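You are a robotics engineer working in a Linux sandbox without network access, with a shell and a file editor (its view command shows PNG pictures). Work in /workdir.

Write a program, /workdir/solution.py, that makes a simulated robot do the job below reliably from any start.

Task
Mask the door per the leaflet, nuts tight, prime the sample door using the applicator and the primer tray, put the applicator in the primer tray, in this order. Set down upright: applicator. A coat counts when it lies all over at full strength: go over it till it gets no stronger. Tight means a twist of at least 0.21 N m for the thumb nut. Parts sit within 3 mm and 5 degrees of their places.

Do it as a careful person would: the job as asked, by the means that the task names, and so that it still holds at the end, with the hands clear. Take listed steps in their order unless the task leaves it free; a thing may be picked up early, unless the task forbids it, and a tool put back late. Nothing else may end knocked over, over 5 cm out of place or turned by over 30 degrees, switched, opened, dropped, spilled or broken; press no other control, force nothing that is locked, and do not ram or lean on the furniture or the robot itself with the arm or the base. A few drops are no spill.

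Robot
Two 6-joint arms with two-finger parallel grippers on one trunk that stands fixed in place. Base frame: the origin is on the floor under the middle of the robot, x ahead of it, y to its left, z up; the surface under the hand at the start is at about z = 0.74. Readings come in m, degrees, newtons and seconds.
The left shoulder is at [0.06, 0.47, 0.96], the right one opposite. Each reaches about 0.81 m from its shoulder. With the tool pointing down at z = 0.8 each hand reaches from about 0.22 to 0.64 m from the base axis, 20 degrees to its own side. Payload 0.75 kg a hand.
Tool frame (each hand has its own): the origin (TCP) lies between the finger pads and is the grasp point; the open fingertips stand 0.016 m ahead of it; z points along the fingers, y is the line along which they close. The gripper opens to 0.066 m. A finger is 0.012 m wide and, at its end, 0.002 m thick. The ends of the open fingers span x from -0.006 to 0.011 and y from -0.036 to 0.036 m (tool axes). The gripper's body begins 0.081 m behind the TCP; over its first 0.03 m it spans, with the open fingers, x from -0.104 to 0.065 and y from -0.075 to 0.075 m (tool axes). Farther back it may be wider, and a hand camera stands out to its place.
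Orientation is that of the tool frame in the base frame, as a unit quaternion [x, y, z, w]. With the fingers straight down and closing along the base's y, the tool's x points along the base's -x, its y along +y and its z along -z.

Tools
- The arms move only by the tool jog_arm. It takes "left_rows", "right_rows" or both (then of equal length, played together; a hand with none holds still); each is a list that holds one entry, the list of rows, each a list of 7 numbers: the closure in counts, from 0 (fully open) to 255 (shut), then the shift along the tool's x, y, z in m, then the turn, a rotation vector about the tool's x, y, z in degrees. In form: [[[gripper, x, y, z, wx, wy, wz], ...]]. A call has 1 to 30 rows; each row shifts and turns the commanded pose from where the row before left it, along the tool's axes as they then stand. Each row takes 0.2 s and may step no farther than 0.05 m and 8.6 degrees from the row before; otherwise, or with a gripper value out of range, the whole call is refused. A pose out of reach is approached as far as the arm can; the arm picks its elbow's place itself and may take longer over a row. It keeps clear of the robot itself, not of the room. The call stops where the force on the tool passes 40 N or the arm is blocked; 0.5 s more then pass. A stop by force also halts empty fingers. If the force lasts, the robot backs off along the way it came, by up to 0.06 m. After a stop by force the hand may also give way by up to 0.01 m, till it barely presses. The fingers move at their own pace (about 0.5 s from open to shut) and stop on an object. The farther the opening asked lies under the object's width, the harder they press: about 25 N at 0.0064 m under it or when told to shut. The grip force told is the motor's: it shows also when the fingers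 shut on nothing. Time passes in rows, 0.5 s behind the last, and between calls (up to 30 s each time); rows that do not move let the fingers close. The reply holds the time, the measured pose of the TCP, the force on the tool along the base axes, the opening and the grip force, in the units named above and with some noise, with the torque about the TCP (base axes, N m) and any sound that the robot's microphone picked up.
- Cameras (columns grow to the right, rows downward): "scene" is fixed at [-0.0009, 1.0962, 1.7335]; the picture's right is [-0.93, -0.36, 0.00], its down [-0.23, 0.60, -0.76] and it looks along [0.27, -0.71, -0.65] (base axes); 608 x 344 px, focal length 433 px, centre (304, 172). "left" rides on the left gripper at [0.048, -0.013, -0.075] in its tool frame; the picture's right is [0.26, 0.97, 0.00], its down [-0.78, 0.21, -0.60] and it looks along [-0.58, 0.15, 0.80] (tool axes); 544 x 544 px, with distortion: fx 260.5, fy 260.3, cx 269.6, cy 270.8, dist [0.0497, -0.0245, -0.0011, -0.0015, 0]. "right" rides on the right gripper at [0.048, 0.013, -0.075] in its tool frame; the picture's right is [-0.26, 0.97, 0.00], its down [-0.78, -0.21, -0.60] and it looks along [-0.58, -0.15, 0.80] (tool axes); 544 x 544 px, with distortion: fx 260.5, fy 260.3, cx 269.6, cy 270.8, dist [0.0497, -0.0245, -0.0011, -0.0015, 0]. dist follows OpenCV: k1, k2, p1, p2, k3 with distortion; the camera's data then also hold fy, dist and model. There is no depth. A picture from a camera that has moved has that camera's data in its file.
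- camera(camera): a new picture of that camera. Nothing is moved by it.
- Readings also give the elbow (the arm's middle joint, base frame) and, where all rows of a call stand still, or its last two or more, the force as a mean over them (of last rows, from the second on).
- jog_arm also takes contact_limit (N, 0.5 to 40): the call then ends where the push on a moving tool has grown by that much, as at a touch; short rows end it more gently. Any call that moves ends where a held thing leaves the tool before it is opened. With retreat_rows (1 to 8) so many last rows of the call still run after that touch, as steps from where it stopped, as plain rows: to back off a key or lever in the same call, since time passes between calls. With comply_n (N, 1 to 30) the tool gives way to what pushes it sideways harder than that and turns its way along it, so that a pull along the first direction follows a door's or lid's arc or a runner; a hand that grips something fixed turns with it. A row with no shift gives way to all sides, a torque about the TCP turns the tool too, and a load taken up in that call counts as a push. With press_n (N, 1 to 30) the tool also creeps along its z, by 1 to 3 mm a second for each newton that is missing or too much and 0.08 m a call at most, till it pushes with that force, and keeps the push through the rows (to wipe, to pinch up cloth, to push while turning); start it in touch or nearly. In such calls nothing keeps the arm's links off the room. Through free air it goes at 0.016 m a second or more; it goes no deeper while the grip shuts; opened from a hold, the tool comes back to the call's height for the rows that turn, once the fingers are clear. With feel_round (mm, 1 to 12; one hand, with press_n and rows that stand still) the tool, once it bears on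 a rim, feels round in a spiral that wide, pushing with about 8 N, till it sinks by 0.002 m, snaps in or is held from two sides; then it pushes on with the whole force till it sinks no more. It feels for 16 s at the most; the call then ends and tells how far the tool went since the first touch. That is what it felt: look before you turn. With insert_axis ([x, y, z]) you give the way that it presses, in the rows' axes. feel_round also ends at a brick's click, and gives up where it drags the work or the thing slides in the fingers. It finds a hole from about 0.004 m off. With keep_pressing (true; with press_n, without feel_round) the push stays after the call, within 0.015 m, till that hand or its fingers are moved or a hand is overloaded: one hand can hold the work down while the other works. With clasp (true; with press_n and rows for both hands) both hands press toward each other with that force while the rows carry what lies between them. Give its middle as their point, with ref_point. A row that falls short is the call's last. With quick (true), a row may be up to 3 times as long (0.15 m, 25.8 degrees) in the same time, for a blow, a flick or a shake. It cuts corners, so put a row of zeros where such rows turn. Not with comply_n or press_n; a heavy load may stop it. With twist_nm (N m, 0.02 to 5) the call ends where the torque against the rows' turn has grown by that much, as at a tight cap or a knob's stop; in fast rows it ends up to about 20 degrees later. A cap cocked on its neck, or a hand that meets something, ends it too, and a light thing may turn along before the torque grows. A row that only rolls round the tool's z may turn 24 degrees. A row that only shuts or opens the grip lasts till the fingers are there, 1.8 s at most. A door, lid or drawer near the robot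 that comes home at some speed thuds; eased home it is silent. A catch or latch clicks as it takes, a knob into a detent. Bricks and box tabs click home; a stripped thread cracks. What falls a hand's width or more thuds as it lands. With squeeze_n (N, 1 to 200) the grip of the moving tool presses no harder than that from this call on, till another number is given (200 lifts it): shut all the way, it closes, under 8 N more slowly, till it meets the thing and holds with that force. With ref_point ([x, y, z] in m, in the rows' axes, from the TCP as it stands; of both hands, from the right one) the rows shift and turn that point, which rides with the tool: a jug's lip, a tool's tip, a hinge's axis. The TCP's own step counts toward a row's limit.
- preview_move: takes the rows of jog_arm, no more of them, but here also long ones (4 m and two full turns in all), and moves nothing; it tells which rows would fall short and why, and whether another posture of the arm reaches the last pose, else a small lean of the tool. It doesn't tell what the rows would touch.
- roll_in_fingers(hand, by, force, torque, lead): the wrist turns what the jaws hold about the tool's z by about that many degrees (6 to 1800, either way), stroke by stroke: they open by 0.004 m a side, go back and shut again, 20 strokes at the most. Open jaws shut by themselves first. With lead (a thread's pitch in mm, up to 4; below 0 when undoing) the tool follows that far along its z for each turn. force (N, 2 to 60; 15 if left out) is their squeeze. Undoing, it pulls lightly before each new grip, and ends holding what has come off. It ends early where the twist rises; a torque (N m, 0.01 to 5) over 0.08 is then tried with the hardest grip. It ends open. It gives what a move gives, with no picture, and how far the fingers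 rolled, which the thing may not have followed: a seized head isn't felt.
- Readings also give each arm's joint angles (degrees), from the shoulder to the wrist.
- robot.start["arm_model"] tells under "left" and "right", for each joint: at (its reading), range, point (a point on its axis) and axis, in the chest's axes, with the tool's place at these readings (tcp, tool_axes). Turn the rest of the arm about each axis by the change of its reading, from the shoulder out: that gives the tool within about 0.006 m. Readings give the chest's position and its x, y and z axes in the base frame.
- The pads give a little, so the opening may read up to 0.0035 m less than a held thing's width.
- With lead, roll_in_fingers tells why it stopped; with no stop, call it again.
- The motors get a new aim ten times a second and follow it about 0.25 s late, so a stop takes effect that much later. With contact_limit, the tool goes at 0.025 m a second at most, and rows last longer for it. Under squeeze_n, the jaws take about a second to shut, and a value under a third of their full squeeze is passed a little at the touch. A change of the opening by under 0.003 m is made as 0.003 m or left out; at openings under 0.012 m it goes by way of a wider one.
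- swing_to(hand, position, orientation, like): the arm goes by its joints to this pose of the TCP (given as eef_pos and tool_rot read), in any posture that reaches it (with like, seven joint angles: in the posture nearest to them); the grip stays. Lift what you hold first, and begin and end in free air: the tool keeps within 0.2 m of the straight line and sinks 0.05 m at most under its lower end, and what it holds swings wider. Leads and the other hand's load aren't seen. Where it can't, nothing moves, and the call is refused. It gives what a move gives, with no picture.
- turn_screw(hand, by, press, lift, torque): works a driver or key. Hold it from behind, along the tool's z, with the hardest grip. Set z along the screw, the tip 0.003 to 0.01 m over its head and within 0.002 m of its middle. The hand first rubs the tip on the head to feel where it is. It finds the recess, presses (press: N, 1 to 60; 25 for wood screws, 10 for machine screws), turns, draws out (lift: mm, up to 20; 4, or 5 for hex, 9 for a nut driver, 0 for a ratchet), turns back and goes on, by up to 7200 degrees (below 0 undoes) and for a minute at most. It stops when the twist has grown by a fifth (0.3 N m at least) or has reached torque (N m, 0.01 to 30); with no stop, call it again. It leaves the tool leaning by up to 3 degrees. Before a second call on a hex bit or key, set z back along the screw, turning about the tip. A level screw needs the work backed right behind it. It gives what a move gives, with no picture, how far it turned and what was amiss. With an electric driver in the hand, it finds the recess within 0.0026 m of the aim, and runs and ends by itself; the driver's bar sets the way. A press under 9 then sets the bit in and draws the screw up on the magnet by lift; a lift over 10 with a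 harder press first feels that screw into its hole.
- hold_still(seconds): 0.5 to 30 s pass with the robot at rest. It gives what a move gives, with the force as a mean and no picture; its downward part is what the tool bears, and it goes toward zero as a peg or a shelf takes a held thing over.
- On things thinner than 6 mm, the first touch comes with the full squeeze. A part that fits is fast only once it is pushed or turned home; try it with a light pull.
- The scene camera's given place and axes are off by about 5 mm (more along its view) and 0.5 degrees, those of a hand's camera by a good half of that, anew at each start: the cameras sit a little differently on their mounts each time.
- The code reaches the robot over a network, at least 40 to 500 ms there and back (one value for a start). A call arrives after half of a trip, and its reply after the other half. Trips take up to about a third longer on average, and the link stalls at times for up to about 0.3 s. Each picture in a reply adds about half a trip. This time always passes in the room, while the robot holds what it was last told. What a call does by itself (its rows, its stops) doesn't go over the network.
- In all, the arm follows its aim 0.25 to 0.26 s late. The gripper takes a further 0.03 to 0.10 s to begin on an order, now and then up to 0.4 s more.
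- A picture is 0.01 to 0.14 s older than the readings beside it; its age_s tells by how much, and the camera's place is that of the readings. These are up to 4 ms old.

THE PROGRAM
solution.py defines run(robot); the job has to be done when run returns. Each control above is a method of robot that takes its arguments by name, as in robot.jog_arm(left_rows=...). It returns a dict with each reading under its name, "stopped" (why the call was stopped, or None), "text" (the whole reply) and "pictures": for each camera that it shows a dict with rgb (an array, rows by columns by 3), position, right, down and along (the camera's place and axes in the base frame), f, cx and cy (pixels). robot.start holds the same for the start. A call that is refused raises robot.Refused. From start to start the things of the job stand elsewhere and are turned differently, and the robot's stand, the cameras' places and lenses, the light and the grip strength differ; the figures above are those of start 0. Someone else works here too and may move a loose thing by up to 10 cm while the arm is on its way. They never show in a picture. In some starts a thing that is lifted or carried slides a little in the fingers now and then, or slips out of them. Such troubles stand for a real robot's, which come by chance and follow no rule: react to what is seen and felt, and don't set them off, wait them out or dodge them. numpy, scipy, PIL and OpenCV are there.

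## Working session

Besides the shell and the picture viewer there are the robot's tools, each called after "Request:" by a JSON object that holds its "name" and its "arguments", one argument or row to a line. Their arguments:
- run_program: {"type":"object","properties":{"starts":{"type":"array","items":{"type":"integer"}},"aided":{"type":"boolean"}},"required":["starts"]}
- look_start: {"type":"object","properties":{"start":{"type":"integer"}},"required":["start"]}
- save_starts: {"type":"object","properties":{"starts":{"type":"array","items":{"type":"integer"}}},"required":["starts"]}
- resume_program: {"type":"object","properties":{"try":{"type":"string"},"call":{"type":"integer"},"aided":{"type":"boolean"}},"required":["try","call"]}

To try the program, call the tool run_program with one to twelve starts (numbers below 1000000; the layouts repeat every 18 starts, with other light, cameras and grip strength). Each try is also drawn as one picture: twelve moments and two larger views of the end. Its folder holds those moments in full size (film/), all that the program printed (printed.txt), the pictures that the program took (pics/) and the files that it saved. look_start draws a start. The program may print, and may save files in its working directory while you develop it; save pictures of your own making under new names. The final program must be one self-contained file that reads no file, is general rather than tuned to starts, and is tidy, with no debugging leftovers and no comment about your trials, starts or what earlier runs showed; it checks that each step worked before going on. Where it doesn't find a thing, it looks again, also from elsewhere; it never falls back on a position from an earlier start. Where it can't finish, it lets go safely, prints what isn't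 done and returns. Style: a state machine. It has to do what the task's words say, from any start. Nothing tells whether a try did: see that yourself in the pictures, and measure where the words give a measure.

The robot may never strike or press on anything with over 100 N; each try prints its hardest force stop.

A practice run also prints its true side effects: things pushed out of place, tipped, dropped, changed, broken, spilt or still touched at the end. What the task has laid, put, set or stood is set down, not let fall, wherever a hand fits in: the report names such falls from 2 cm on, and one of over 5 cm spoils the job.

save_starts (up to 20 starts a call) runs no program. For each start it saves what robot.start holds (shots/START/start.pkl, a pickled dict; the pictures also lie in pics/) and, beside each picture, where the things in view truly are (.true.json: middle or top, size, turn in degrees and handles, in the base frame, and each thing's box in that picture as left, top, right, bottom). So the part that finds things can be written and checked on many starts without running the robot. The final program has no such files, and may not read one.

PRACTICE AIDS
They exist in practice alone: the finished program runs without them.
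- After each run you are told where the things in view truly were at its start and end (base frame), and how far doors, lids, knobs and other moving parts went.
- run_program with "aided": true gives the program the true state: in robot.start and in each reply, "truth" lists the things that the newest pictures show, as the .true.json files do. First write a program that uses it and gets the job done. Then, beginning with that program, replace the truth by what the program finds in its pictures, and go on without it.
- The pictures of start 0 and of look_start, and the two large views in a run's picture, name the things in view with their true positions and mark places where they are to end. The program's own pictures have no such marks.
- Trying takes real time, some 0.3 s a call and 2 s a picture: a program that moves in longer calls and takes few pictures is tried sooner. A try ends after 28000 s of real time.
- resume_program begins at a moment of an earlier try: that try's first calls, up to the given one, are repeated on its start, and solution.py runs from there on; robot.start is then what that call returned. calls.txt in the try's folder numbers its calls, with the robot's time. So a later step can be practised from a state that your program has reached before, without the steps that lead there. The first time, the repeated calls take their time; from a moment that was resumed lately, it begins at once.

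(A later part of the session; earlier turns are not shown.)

View /workdir/view/a.png

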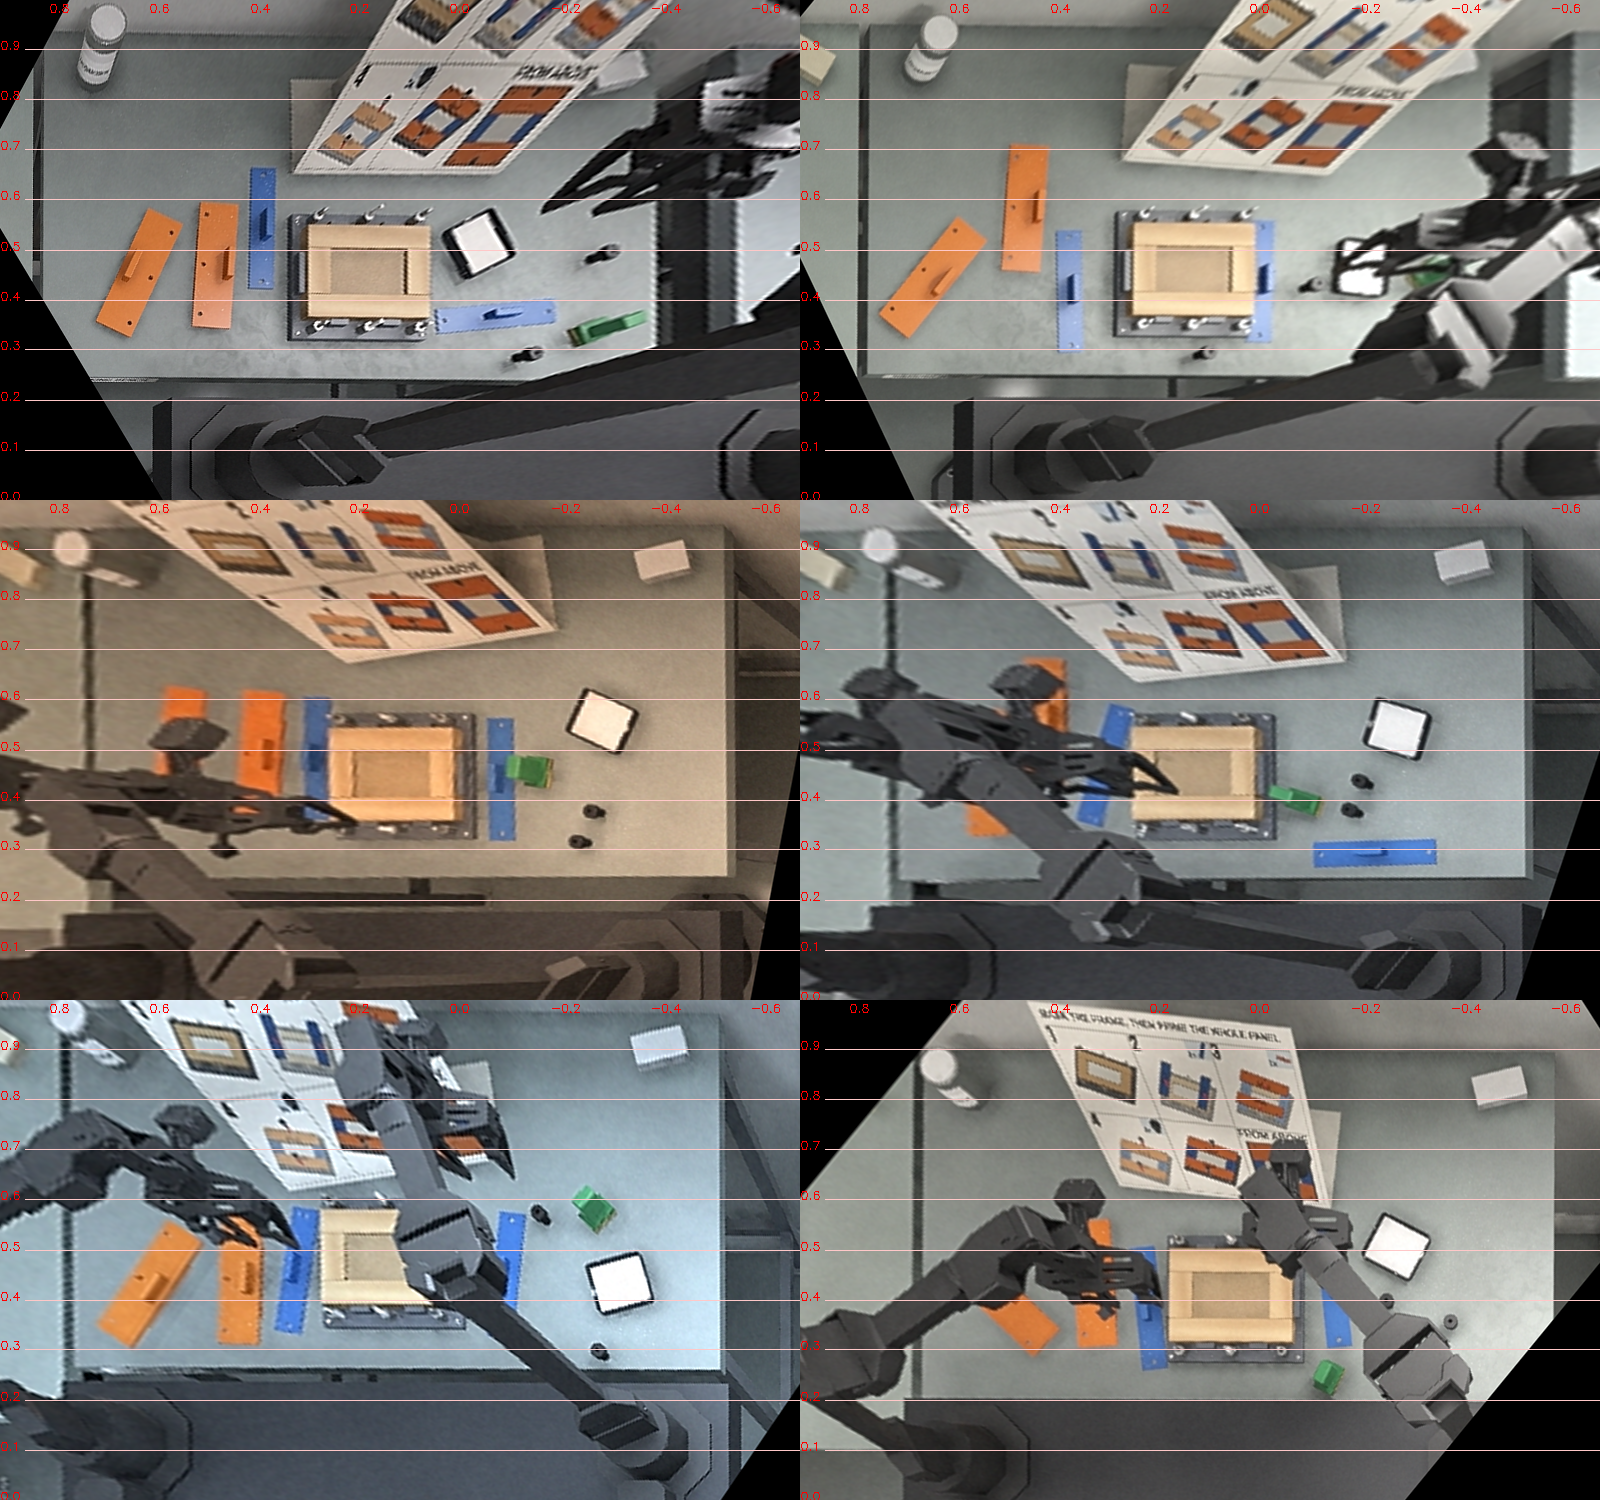

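```bash
cd /workdir; ls; ls dev runs; cat dev/mk.sh; echo ----; cat dev/base.py; echo ----; cat dev/kin.py; echo ----; cat dev/vis.py
```

```text
dev
mont.py
pics
runs
shots
solution.py
start0
view
dev:
base.py
cal.pkl
cam.pkl
e2.py
e3.py
e4.py
kin.py
m1.py
m10.py
m11.py
m12.py
m13.py
m2.py
m3.py
m4.py
m5.py
m6.py
m7.py
m8.py
m9.py
mk.sh
plot.py
vis.py

runs:
002_start2
003_start2
003_start4
004_start2
004_start4
005_start0
005_start16
005_start2
005_start7
#!/bin/bash
# concatenate dev modules into one exploration program
cd /workdir/dev; cat "$@" | grep -v -E '^from (base|kin|vis|arm) import' > ../solution.py
----
import numpy as np, cv2, json, pickle
from scipy.spatial.transform import Rotation as Rot
from scipy.optimize import least_squares
np.set_printoptions(precision=4, suppress=True, linewidth=160)
def T_(R=None,p=None):
    T=np.eye(4)
    if R is not None: T[:3,:3]=R
    if p is not None: T[:3,3]=p
    return T
def inv(T): return T_(T[:3,:3].T,-T[:3,:3].T@T[:3,3])
def ap(T,P): return np.asarray(P)@T[:3,:3].T+T[:3,3]
def ex(v): return T_(Rot.from_rotvec(v[3:]).as_matrix(),v[:3])
def lg(T): return np.r_[T[:3,3],Rot.from_matrix(T[:3,:3]).as_rotvec()]
def rz(a): return Rot.from_euler('z',a,degrees=True).as_matrix()
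class View:
    def __init__(s,pic):
        s.rgb=pic['rgb']; 
        R=np.c_[pic['right'],pic['down'],pic['along']]
        u,_,vt=np.linalg.svd(R); s.T=T_(u@vt,pic['position'])
        s.f=np.array([pic['f'],pic.get('fy',pic['f'])]); s.c=np.array([pic['cx'],pic['cy']])
        s.dist=np.array(pic.get('dist',np.zeros(5)),float)
        s.K=np.array([[s.f[0],0,s.c[0]],[0,s.f[1],s.c[1]],[0,0,1]])
    def pix(s,P):
        P=np.atleast_2d(P); x=P[:,0]/P[:,2]; y=P[:,1]/P[:,2]; r=x*x+y*y; k1,k2,p1,p2,k3=s.dist
        g=1+r*(k1+r*(k2+r*k3))
        return np.c_[x*g+2*p1*x*y+p2*(r+2*x*x), y*g+p1*(r+2*y*y)+2*p2*x*y]*s.f+s.c
    def proj(s,P,T=None): return s.pix(ap(inv(s.T if T is None else T),P))
    def rays(s,uv):
        x=cv2.undistortPointsIter(np.asarray(uv,float).reshape(-1,1,2),s.K,s.dist,None,None,(3,20,1e-9)).reshape(-1,2)
        return np.c_[x,np.ones(len(x))]
    def onplane(s,uv,z,T=None):
        T=s.T if T is None else T
        d=s.rays(uv)@T[:3,:3].T
        return T[:3,3]+d*((z-T[2,3])/d[:,2])[:,None]
def load(f):
    d=json.load(open(f[:-4]+'.json')); d['rgb']=cv2.imread(f)[:,:,::-1].copy(); return View(d)
def ortho(v,T,x0,x1,y0,y1,z,res=0.00025):
    X,Y=np.meshgrid(np.arange(x1,x0,-res),np.arange(y1,y0,-res),indexing='ij')
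    uv=v.proj(np.c_[X.ravel(),Y.ravel(),np.full(X.size,z)],T).astype(np.float32)
    return cv2.remap(v.rgb,uv[:,0].reshape(X.shape),uv[:,1].reshape(X.shape),cv2.INTER_CUBIC)
----
from base import *
def Rx(a): c,s=np.cos(a),np.sin(a); return np.array([[1,0,0],[0,c,-s],[0,s,c]])
def Ry(a): c,s=np.cos(a),np.sin(a); return np.array([[c,0,s],[0,1,0],[-s,0,c]])
def Rz(a): c,s=np.cos(a),np.sin(a); return np.array([[c,-s,0],[s,c,0],[0,0,1]])
SH={'left':np.array([.06,.47,.96]),'right':np.array([.06,-.47,.96])}
SG={'left':np.array([-1,1,1,-1,1,-1.]),'right':np.ones(6)}
UP=np.array([.0595,0,.3]); L1=np.linalg.norm(UP); A1=np.arctan2(.0595,.3); L2=.3; L3=.1998
LO=np.radians([-175,-104,2,-175,-105,-175]); HI=np.radians([175,70,178,175,126,175])
def chain(h,q):
    R=Rz(q[0]); ax=[R[:,2]]; p=SH[h]; pts=[p,p]
    ax.append(R[:,1]); R=R@Ry(q[1]); p=p+R@UP; pts.append(p); ax.append(R[:,1])
    R=R@Ry(q[2]); p=p+R[:,2]*L2; pts+= [p,p,p]; ax.append(R[:,2]); R=R@Rz(q[3]); ax.append(R[:,1]); R=R@Ry(q[4]); ax.append(R[:,2]); R=R@Rz(q[5])
    return T_(R,p+R[:,2]*L3),np.array(pts),np.array(ax)
def fk(h,q): return chain(h,q)[0]
def ik(h,T):
    w=T[:3,3]-L3*T[:3,2]-SH[h]; d=np.linalg.norm(w)
    if d>=L1+L2: return None
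    q0=np.arctan2(w[1],w[0]); el=np.arctan2(np.hypot(w[0],w[1]),w[2])
    a=np.arccos(np.clip((L1*L1+d*d-L2*L2)/(2*L1*d),-1,1)); b=np.arccos(np.clip((d*d-L1*L1-L2*L2)/(2*L1*L2),-1,1))
    q1=el-a-A1; q2=b+A1
    M=(Rz(q0)@Ry(q1+q2)).T@T[:3,:3]
    return np.array([q0,q1,q2,np.arctan2(M[1,2],M[0,2]),np.arccos(np.clip(M[2,2],-1,1)),np.arctan2(M[2,1],-M[2,0])])
def joints(r,h): return np.radians(np.delete(r[h+'_joint angles'],2))*SG[h]
def pose(r,h): return T_(Rot.from_quat(r[h+'_tool_rot']).as_matrix(),r[h+'_eef_pos'])
DOWN=np.diag([-1.,1.,-1.])
def ori(yaw=0,pitch=0,roll=0): return Rz(np.radians(yaw))@Ry(-np.radians(pitch))@Rx(np.radians(roll))@DOWN
def rows_to(T0,T1,grip=0,step=0.03,turn=7.0):
    rv=Rot.from_matrix(T0[:3,:3].T@T1[:3,:3]).as_rotvec(); dp=T1[:3,3]-T0[:3,3]
    n=int(max(1,np.ceil(np.linalg.norm(dp)/step),np.ceil(np.degrees(np.linalg.norm(rv))/turn)))
    rows=[]; R=T0[:3,:3]
    for i in range(n):
        rows.append([grip,*map(float,R.T@dp/n),*map(float,np.degrees(rv/n))]); R=R@Rot.from_rotvec(rv/n).as_matrix()
    return rows
----
from base import *
def chroma(rgb):
    a=np.log(cv2.GaussianBlur(rgb.astype(np.float32),(0,0),0.8)+8)
    return a[...,0]-a[...,1], a[...,2]-a[...,1], np.exp(a.mean(2))-8
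def cast(rgb):
    u,v,l=chroma(rgb); m=(l>62)&(l<227)&(np.hypot(u,v)<0.25)
    u,v=u[m],v[m]; c=np.array([np.median(u),np.median(v)])
    for _ in range(3):
        k=np.hypot(u-c[0],v-c[1])<0.1; c=np.array([np.median(u[k]),np.median(v[k])])
    return c
def classes(vw,c=None):
    if c is None: c=cast(vw.rgb)
    u,v,l=chroma(vw.rgb); u-=c[0]; v-=c[1]
    vw.l=l
    wood=(u-v>0.16)&(u-v<0.7)&(v<-0.1)&(l>70)&(u>-0.03)
    if wood.any(): wood&=l>0.66*np.percentile(l[wood],70)
    vw.m={'wood':wood,'orange':(u-v>0.62)&(v<-0.25)&(u>0.2)&(l>35),'blue':(v-u>0.24)&(v>0.14)&(l>45),'green':(u+v<-0.36)&(u<-0.2)&(l>30)}
    dark=(l<58)&(np.hypot(u,v)<0.3)
    dark=cv2.morphologyEx(dark.astype(np.uint8),cv2.MORPH_OPEN,np.ones((7,7),np.uint8))
    vw.block=cv2.dilate(dark,np.ones((3,3),np.uint8)).astype(np.float32)
    vw.f32=vw.rgb.astype(np.float32)*np.exp([-c[0],0,-c[1]]).astype(np.float32)
    return vw
CH={'wood':(.6,.4,0),'blue':(-1,0,1),'orange':(1,0,-1),'green':(-.5,1,-.5)}
def samp(img,uv,mode=cv2.INTER_LINEAR,border=0):
    return cv2.remap(img,uv[...,0].astype(np.float32),uv[...,1].astype(np.float32),mode,borderValue=border)
def rect(x0,x1,y0,y1,z=0,inward=1,step=0.004,trim=0.003):
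    P=[];D=[];I=[]; c=np.array([(x0,y0,z),(x1,y0,z),(x1,y1,z),(x0,y1,z)])
    for a,b in zip(c,np.roll(c,-1,0)):
        L=np.linalg.norm(b-a); d=(b-a)/L; s=np.linspace(trim,L-trim,int(L/step))
        P.append(a+s[:,None]*d); D.append(np.tile(d,(len(s),1))); I.append(np.tile(inward*np.cross([0,0,1],d),(len(s),1)))
    return np.vstack(P),np.vstack(D),np.vstack(I)
def find_edges(vw,T,P,D,I,cls,reach,wall=0,inner=False):
    eye=inv(T)[:3,3]
    P=P-np.outer(((eye-P)*I).sum(1)<0,[0,0,wall])
    Pc=ap(T,P); ok=(Pc[:,2]>0.02)&(np.abs(Pc[:,:2]).max(1)<1.15*Pc[:,2])
    P,D,I=P[ok],D[ok],I[ok]
    if len(P)==0: return P,np.zeros((0,2)),np.zeros((0,2)),0
    uv=vw.pix(ap(T,P)); d=vw.pix(ap(T,P+1e-4*D))-uv; i=vw.pix(ap(T,P+1e-4*I))-uv
    n=np.c_[d[:,1],-d[:,0]]; n/=np.linalg.norm(n,axis=1)[:,None]; n*=-np.sign((n*i).sum(1))[:,None]
    line=lambda c,t: c[:,None]+np.asarray(t,float)[None,:,None]*n[:,None]
    mask=vw.m[cls].astype(np.float32)
    free=samp(vw.block,line(uv,[-3,0,3]),border=1).max(1)<0.01
    if inner: q=uv; ok=samp(mask,line(uv,[-3])).min(1)>.5
    else:
        t=np.arange(-reach-2,reach+3.)
        pr=samp(mask,line(uv,t))>0.5
        hit=pr[:,:-3]&pr[:,1:-2]&~pr[:,2:-1]&~pr[:,3:]; tt=t[1:-2]+0.5
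        cost=np.where(hit,np.abs(tt),1e3); k=cost.argmin(1); ok=cost.min(1)<1e3
        q=uv+tt[k][:,None]*n
    ok&=samp(vw.block,line(q,[-3,0,3]),border=1).max(1)<0.01
    s=np.arange(-4,4.01,0.25); tn=np.c_[-n[:,1],n[:,0]]
    ch=vw.f32@np.float32(CH[cls])
    y=sum(samp(ch,line(q+o*tn,s),cv2.INTER_CUBIC) for o in(-1,0,1))/3
    g=np.maximum(y[:,:-4]-y[:,4:],0); top=g.max(1); ok&=top>6; g=np.maximum(g-0.5*top[:,None],0)
    off=(g*s[2:-2]).sum(1)/(g.sum(1)+1e-9)
    q=q+off[:,None]*n
    return P[ok],q[ok],n[ok],free.sum()
def fit(vw,T,parts,reaches=(30,16,8,4,3),sig=(0.02,0.1),dbg=False):
    T0=T.copy()
    for reach in reaches:
      for rep in range(2):
        E=[find_edges(vw,T,*e,cls,reach,wall,inner) for e,cls,wall,inner in parts if reach<=4 or not inner]
        P,q,n=(np.vstack([e[k] for e in E]) for k in range(3)); nfree=sum(e[3] for e in E)
        if len(P)<12: return None
        Tk=T.copy()
        def res(x):
            return ((vw.pix(ap(Tk@ex(x),P))-q)*n).sum(1)
        x=np.zeros(6)
        for it in range(5):
            r=res(x); J=np.array([(res(x+1e-6*e)-r)/1e-6 for e in np.eye(6)]).T
            sc=max(0.5,reach/6); w=1/(1+(r/sc)**2)/sc**2
            pr=lambda x: lg(T0@inv(Tk@ex(x)))/np.repeat(sig,3)
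            r0=pr(x); J0=np.array([(pr(x+1e-6*e)-r0)/1e-6 for e in np.eye(6)]).T
            H=J.T@(J*w[:,None])+J0.T@J0
            x-=np.linalg.solve(H,J.T@(w*r)+J0.T@r0)
        T=Tk@ex(x)
    r=res(x); inl=np.abs(r)<1
    return dict(T=T,n=inl.sum(),free=nfree,rms=np.sqrt((r[inl]**2).mean()),H=J.T@(J*w[:,None]),P=P,q=q,r=r,nrm=n)
def door_model(a=.0005,b=.0003): return [(rect(-.09+a,.09-a,-.12+a,.12-a),'wood',0,False),(rect(-.045-b,.045+b,-.075-b,.075+b,inward=-1),'wood',0,True)]
DOOR=door_model()
```

```bash
cd /workdir; cat dev/e4.py; echo -----; cat dev/plot.py; echo ----; cat mont.py; ls -la dev; cat shots/0/pics/000_scene.true.json | head -150
```

```text
from kin import *
def run(robot):
    rng=np.random.default_rng(1); r=robot.start
    door=np.array([t for t in r['truth'] if t['name']=='sample door'][0]['centre'])
    cmd={h:pose(r,h) for h in SH}; log=[]; st={'r':r}
    def go(h,T,grip=0):
        rows=rows_to(cmd[h],T,grip,step=.04,turn=8)
        r=robot.jog_arm(**{h+'_rows':[rows+[[grip]+[0]*6]]}); cmd[h]=T; r.pop('truth',None); st['r']=r; return r
    def cam(h,tag):
        p=robot.camera(camera=h); log.append((tag,h,cmd[h],st['r'],p['pictures'][h]))
    park={'left':T_(ori(-20,0),(.33,.45,1.0)),'right':T_(ori(20,0),(.33,-.45,1.0))}
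    for h in SH: go(h,park[h])
    for h in SH:
        for g in (0,60,120,160,200,255,0):
            go(h,park[h],g); go(h,park[h],g); cam(h,'finger')
        n=0
        while n<26:
            az=np.degrees(np.arctan2(*(door-SH[h])[1::-1]))
            R=Rz(np.radians(az))@Ry(-np.radians(rng.uniform(-15,45)))@Rx(np.radians(rng.uniform(-25,25)))@Rz(np.radians(rng.uniform(-100,100)))@DOWN
            d=R@np.array([-np.sin(.3),0,np.cos(.3)])
            p=door-d*rng.uniform(.2,.33)-R@[.048,0,-.075]; T=T_(R,p); q=ik(h,T)
            if q is None or q[2]<.4 or q[4]<.35 or q[4]>2.0 or abs(q[5])>2.6 or abs(q[3])>1.6 or p[2]<.85 or p[0]>door[0]+.04 or abs(q[5]-ik(h,cmd[h])[5])>2.4: continue
            if min((T@[x,y,-.081,1])[2] for x in(-.104,.065) for y in(-.075,.075))<.85 or max((T@[x,y,-.081,1])[0] for x in(-.104,.065) for y in(-.075,.075))>door[0]+.15: continue
            go(h,T); cam(h,'door'); n+=1
        go(h,park[h])
    pickle.dump((door,log),open('log.pkl','wb'))
-----
import numpy as np, cv2
COL=[(0,0,220),(0,160,0),(220,0,0),(0,160,200),(200,0,200),(160,160,0),(0,0,0)]
def panel(series,title='',W=600,H=260,lines=True):
    im=np.full((H,W,3),255,np.uint8)
    xs=np.concatenate([np.asarray(s[0],float) for s in series]); ys=np.concatenate([np.asarray(s[1],float) for s in series])
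    x0,x1,y0,y1=xs.min(),xs.max()+1e-9,ys.min(),ys.max()+1e-9
    f=lambda x,y:(int(45+(x-x0)/(x1-x0)*(W-55)),int(H-20-(y-y0)/(y1-y0)*(H-40)))
    for t in np.linspace(y0,y1,5): cv2.line(im,f(x0,t),f(x1,t),(225,225,225)); cv2.putText(im,'%.2f'%t,(0,f(x0,t)[1]+4),0,.38,(0,0,0))
    for t in np.linspace(x0,x1,5): cv2.putText(im,'%.2f'%t,(f(t,y0)[0]-25,H-5),0,.38,(0,0,0))
    if y0<0<y1: cv2.line(im,f(x0,0),f(x1,0),(150,150,150))
    for k,(x,y) in enumerate(series):
        p=[f(a,b) for a,b in zip(x,y)]
        for a in p: cv2.circle(im,a,2,COL[k%7],-1)
        if lines: cv2.polylines(im,[np.array(p,np.int32)],False,COL[k%7])
    cv2.putText(im,title,(60,14),0,.45,(0,0,0)); return im
def grid(ps,cols,out='/workdir/view/a.png'):
    while len(ps)%cols: ps.append(np.full_like(ps[0],255))
    cv2.imwrite(out,np.vstack([np.hstack(ps[i:i+cols]) for i in range(0,len(ps),cols)]))
----
import sys, cv2, numpy as np, glob, os
def mont(files, out, cols=3, scale=1.0, flip=True):
    ims=[]
    for f in files:
        im=cv2.imread(f) if isinstance(f,str) else f
        if flip and im.shape[0]==im.shape[1]: im=im[::-1,::-1].copy()
        if scale!=1: im=cv2.resize(im,None,fx=scale,fy=scale,interpolation=cv2.INTER_CUBIC if scale>1 else cv2.INTER_AREA)
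        if isinstance(f,str): cv2.putText(im,os.path.basename(f),(5,20),0,0.6,(0,0,255),2)
        ims.append(im)
    H=max(i.shape[0] for i in ims); W=max(i.shape[1] for i in ims)
    rows=(len(ims)+cols-1)//cols
    o=np.zeros((rows*H,cols*W,3),np.uint8)
    for k,im in enumerate(ims):
        o[k//cols*H:k//cols*H+im.shape[0],k%cols*W:k%cols*W+im.shape[1]]=im
    cv2.imwrite(out,o)
if __name__=='__main__':
    out,cols,scale=sys.argv[1],int(sys.argv[2]),float(sys.argv[3])
    mont(sys.argv[4:],out,cols,scale)
total 4500
drwxr-xr-x 2 agent agent    4096 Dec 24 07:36 .
drwxr-xr-x 8 agent agent    4096 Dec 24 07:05 ..
-rw-r--r-- 1 agent agent    2054 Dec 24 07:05 base.py
-rw-r--r-- 1 agent agent 4504171 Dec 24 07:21 cal.pkl
-rw-r--r-- 1 agent agent    2757 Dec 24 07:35 cam.pkl
-rw-r--r-- 1 agent agent    1097 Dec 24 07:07 e2.py
-rw-r--r-- 1 agent agent    1309 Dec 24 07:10 e3.py
-rw-r--r-- 1 agent agent    1587 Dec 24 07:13 e4.py
-rw-r--r-- 1 agent agent    2097 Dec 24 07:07 kin.py
-rw-r--r-- 1 agent agent     395 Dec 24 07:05 m1.py
-rw-r--r-- 1 agent agent    2023 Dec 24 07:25 m10.py
-rw-r--r-- 1 agent agent    2130 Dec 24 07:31 m11.py
-rw-r--r-- 1 agent agent    1098 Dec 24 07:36 m12.py
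-rw-r--r-- 1 agent agent    1214 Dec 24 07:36 m13.py
-rw-r--r-- 1 agent agent    1261 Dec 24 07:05 m2.py
-rw-r--r-- 1 agent agent     798 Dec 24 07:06 m3.py
-rw-r--r-- 1 agent agent    1561 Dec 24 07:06 m4.py
-rw-r--r-- 1 agent agent     579 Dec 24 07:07 m5.py
-rw-r--r-- 1 agent agent     459 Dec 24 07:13 m6.py
-rw-r--r-- 1 agent agent     787 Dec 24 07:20 m7.py
-rw-r--r-- 1 agent agent     511 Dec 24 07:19 m8.py
-rw-r--r-- 1 agent agent    1838 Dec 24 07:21 m9.py
-rwxr-xr-x 1 agent agent     157 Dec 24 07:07 mk.sh
-rw-r--r-- 1 agent agent    1202 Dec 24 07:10 plot.py
-rw-r--r-- 1 agent agent    4357 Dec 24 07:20 vis.py
{"time_s": 0.0, "things": [{"name": "end shield", "centre": [0.543, 0.163, 0.75], "size": [0.05, 0.244, 0.021], "yaw": -96.0, "tilt": 0, "foot_top_z": [0.74, 0.761], "box": [219, 176, 288, 208]}, {"name": "side shield", "centre": [0.487, 0.269, 0.751], "size": [0.25, 0.077, 0.022], "yaw": 2.0, "tilt": 0, "foot_top_z": [0.74, 0.762], "box": [213, 199, 295, 236]}, {"name": "end shield", "centre": [0.571, -0.238, 0.75], "size": [0.05, 0.244, 0.021], "yaw": 97.0, "tilt": 0, "foot_top_z": [0.74, 0.761], "box": [261, 119, 322, 135]}, {"name": "side shield", "centre": [0.445, 0.459, 0.751], "size": [0.25, 0.077, 0.022], "yaw": 103.0, "tilt": 0, "foot_top_z": [0.74, 0.762], "box": [211, 231, 261, 307]}, {"name": "thumb nut", "centre": [0.608, -0.453, 0.754], "size": [0.028, 0.028, 0.028], "yaw": -11.0, "tilt": 0, "foot_top_z": [0.74, 0.768], "box": [299, 93, 305, 101]}, {"name": "thumb nut", "centre": [0.522, -0.396, 0.754], "size": [0.028, 0.028, 0.028], "yaw": -41.0, "tilt": 0, "foot_top_z": [0.74, 0.768]}, {"name": "applicator", "centre": [0.334, -0.049, 0.769], "size": [0.06, 0.04, 0.058], "yaw": 97.0, "tilt": 0, "foot_top_z": [0.74, 0.798], "box": [325, 153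, 339, 175]}, {"name": "sample door", "centre": [0.495, -0.02, 0.761], "size": [0.24, 0.18, 0.018], "yaw": -90.0, "tilt": 0, "foot_top_z": [0.752, 0.77], "box": [250, 134, 322, 187]}, {"name": "primer tray", "centre": [0.356, -0.283, 0.749], "size": [0.11, 0.1, 0.018], "yaw": 86.0, "tilt": 0, "foot_top_z": [0.74, 0.758]}, {"name": "mask tray", "top": [0.356, -0.283, 0.744], "size": [0.104, 0.094], "yaw": 86.0}]}
```

View /workdir/start0/pics/000_scene.png

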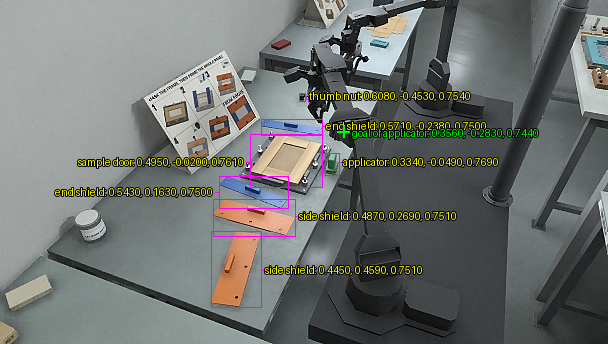

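```bash
cd /workdir; ls runs/005_start0/pics | head -80 | tr '\n' ' '; python3 mont.py view/a.png 3 1.0 $(ls runs/005_start0/pics/*.png | sed -n '1p;5p;7p;12p;20p;50p'); cat dev/m11.py; cat dev/m12.py; cat dev/m10.py
```

```text
000_left.json 000_left.png 000_right.json 000_right.png 000_scene.json 000_scene.png 006_left.json 006_left.png 010_left.json 010_left.png 013_left.json 013_left.png 017_left.json 017_left.png 020_left.json 020_left.png 024_left.json 024_left.png 027_left.json 027_left.png 030_left.json 030_left.png 032_left.json 032_left.png 035_left.json 035_left.png 037_left.json 037_left.png 039_left.json 039_left.png 042_left.json 042_left.png 044_left.json 044_left.png 047_left.json 047_left.png 049_left.json 049_left.png 051_left.json 051_left.png 054_left.json 054_left.png 056_left.json 056_left.png 059_left.json 059_left.png 061_left.json 061_left.png 063_left.json 063_left.png 066_left.json 066_left.png 068_left.json 068_left.png 071_left.json 071_left.png 073_left.json 073_left.png 075_left.json 075_left.png 078_left.json 078_left.png 080_left.json 080_left.png 082_left.json 082_left.png 085_left.json 085_left.png 087_left.json 087_left.png 090_left.json 090_left.png 095_right.json 095_right.png 098_right.json 098_right.png 102_right.json 102_right.png 105_right.json 105_right.png from vis import *
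from kin import *
import glob
out=pickle.load(open('cal.pkl','rb'))
def gtorque(h,q):
    T,pts,ax=chain(h,q); m=[(.8,(pts[1]+pts[2])/2,2),(.7,(pts[2]+pts[3])/2,3),(.8,pts[3]+T[:3,2]*.08,6)]
    return np.array([sum(np.cross(c-pts[j],[0,0,-9.81*k])@ax[j] for k,c,n in m if j<n) for j in range(6)])
CAM={}
for k,rec in enumerate(out):
  for h in SH:
    R=[a for a in rec if a['h']==h and a['ft']['n']>0.7*a['ft']['free']]
    for a in R: a['Tt']=pose(a['r'],h)
    Ms=[inv(a['Tt'])@a['Tr'] for a in R]; M=T_(Rot.from_matrix([m[:3,:3] for m in Ms]).mean().as_matrix(),np.median([m[:3,3] for m in Ms],0))
    for a in R:
        a['q']=ik(h,a['Tr']@inv(M)); a['g']=gtorque(h,a['q']); f=a['ft']; m=np.abs(f['r'])<.8; P=f['P'][m]; a['P']=P; a['uv']=f['q'][m]; a['n']=f['nrm'][m]
        outer=(np.abs(P[:,0])>.085)|(np.abs(P[:,1])>.115); onx=np.where(outer,np.abs(np.abs(P[:,0])-.0895)<1e-5,np.abs(np.abs(P[:,0])-.0453)<1e-5)
        a['dir']=np.where(onx[:,None],np.sign(P)*[1,0,0],np.sign(P)*[0,1,0]); a['outer']=outer
    def f(x,mode):
        o=[]
        for a in R:
            dq=x[:6].copy()
            if mode&1: dq[1:5]+=x[15:19]*a['g'][1:5]*.01
            T=fk(h,a['q']+dq)
            if mode&2: T=T_(None,SH[h])@ex(np.r_[0,0,0,x[19:21],0])@T_(None,-SH[h])@T
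            Tc=T_(None,x[12:15])@T@M@ex(x[6:12])
            P=a['P']; b=0
            if mode&4: P=P+a['dir']*np.where(a['outer'],x[21],x[22])[:,None]*.001
            if mode&8: b=x[23]
            o.append(((a['K'].pix(ap(inv(Tc)@a['D'],P))-a['uv'])*a['n']).sum(1)+b)
        return np.r_[np.concatenate(o)/.15,x[6:9]/.003,x[9:12]/.004,x[:6]/.05,x[12:]*.1]
    for mode in (0,4,12,13,14,15):
        s=least_squares(f,np.zeros(24),args=(mode,),x_scale='jac'); x=s.x
        print(k,h[0],mode,'rms %.3f'%(s.fun.std()*.15),'off',np.round(np.degrees(x[:6]),2),'cam',np.round(M[:3,:3]@x[6:9]*1000,1),np.round(np.degrees(x[9:12]),2),'base',np.round(x[12:15]*1000,1),'flex',np.round(np.degrees(x[15:19]*.01),2),'tilt',np.round(np.degrees(x[19:21]),2),'edge',np.round(x[21:],2))
    CAM[k,h]=M@ex(x[6:12]),M
pickle.dump(CAM,open('cam.pkl','wb'))
from kin import *
from plot import *
import glob
def gtorque(h,q):
    T,pts,ax=chain(h,q); m=[(.8,(pts[1]+pts[2])/2,2),(.7,(pts[2]+pts[3])/2,3),(.8,pts[3]+T[:3,2]*.08,6)]
    return np.array([sum(np.cross(c-pts[j],[0,0,-9.81*k])@ax[j] for k,c,n in m if j<n) for j in range(6)])
D=[]
for f in sorted(glob.glob('../runs/005_*/log.pkl')):
    door,log=pickle.load(open(f,'rb')); prev={}
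    for tag,h,cmd,r,p in log:
        if h in prev and tag=='door':
            A=prev[h]; rv=Rot.from_matrix(A[:3,:3].T@cmd[:3,:3]).as_rotvec(); qc=ik(h,cmd)
            B=T_(A[:3,:3]@Rot.from_rotvec(rv*.8).as_matrix(),A[:3,3]*.2+cmd[:3,3]*.8); qb=ik(h,B)
            if qb is not None: D.append((np.degrees(qc-qb),np.degrees(ik(h,pose(r,h))-qc),gtorque(h,qc),r[h+'_contact_force'],np.degrees(qc)))
        prev[h]=cmd
d,e,g,F,Q=(np.array([a[k] for a in D]) for k in range(5))
ps=[]
for j in range(6):
    ser=[(g[m,j] if j not in(0,5) else Q[m,j],e[m,j]) for m in (d[:,j]>.7,d[:,j]<-.7)]
    for x,y in ser: print(j,np.polyfit(x,y,1),y.mean(),y.std())
    ps.append(panel(ser,f'j{j}',600,330,False))
grid(ps,3)
from vis import *
from kin import *
out=pickle.load(open('cal.pkl','rb'))
def gtorque(h,q):
    T,pts,ax=chain(h,q); m=[(.8,(pts[1]+pts[2])/2,2),(.7,(pts[2]+pts[3])/2,3),(.8,pts[3]+T[:3,2]*.08,6)]
    return np.array([sum(np.cross(c-pts[j],[0,0,-9.81*k])@ax[j] for k,c,n in m if j<n) for j in range(6)])
for k,rec in enumerate(out):
  for h in SH:
    R=[a for a in rec if a['h']==h and a['ft']['n']>0.7*a['ft']['free']]
    for a in R: a['Tt']=pose(a['r'],h)
    Ms=[inv(a['Tt'])@a['Tr'] for a in R]; M=T_(Rot.from_matrix([m[:3,:3] for m in Ms]).mean().as_matrix(),np.mean([m[:3,3] for m in Ms],0))
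    if k==0: print(np.std([lg(inv(M)@m) for m in Ms],0))
    for a in R: a['q']=ik(h,a['Tr']@inv(M)); a['g']=gtorque(h,a['q']); a['e']=ik(h,a['cmd'])-a['q']; a['L']=np.linalg.cholesky(np.linalg.inv(np.linalg.inv(a['ft']['H'])*4+np.diag([2e-4]*3+[1e-3]*3)**2)).T
    def errs(x,mode):
        o=[]
        for a in R:
            dq=x[:6].copy()
            if mode&1: dq[1:5]+=x[12:16]*a['g'][1:5]*.01
            if mode&2: dq+=x[16:22]*np.tanh(a['e']/.003)
            if mode&4: dq+=x[22:28]*(a['q']-np.mean([b['q'] for b in R],0))
            if mode&8: dq[1:5]+=x[28:32]*np.tanh(a['g'][1:5]/.05)*[0,0,1,1]
            Tc=fk(h,a['q']+dq)@M@ex(x[6:12])
            if mode&16: Tc=T_(None,x[32:35])@Tc
            o.append(lg(inv(a['ft']['T'])@inv(Tc)@a['D']))
        return np.array(o)
    for mode in (0,1,2,4,8,16):
        f=lambda x: np.r_[np.ravel([a['L']@e for a,e in zip(R,errs(x,mode))]),x[6:9]/.003,x[9:12]/.004,x[:6]/.05,x[12:]*.1]
        s=least_squares(f,np.zeros(35),loss='soft_l1'); e=errs(s.x,mode)
        ext={0:'',1:np.degrees(s.x[12:16]*.01),2:np.degrees(s.x[16:22]),4:s.x[22:28]*100,8:np.degrees(s.x[28:32]),16:s.x[32:35]*1000}[mode]
        print(k,h[0],mode,'cost %.0f'%s.cost,'mm',np.round(e[:,:3].std(0)*1000,2),'deg',np.round(np.degrees(e[:,3:].std(0)),2),'off',np.round(np.degrees(s.x[:6]),2),'cam',np.round(s.x[6:9]*1000,1),np.round(np.degrees(s.x[9:12]),2),np.round(ext,2) if mode else '')
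```

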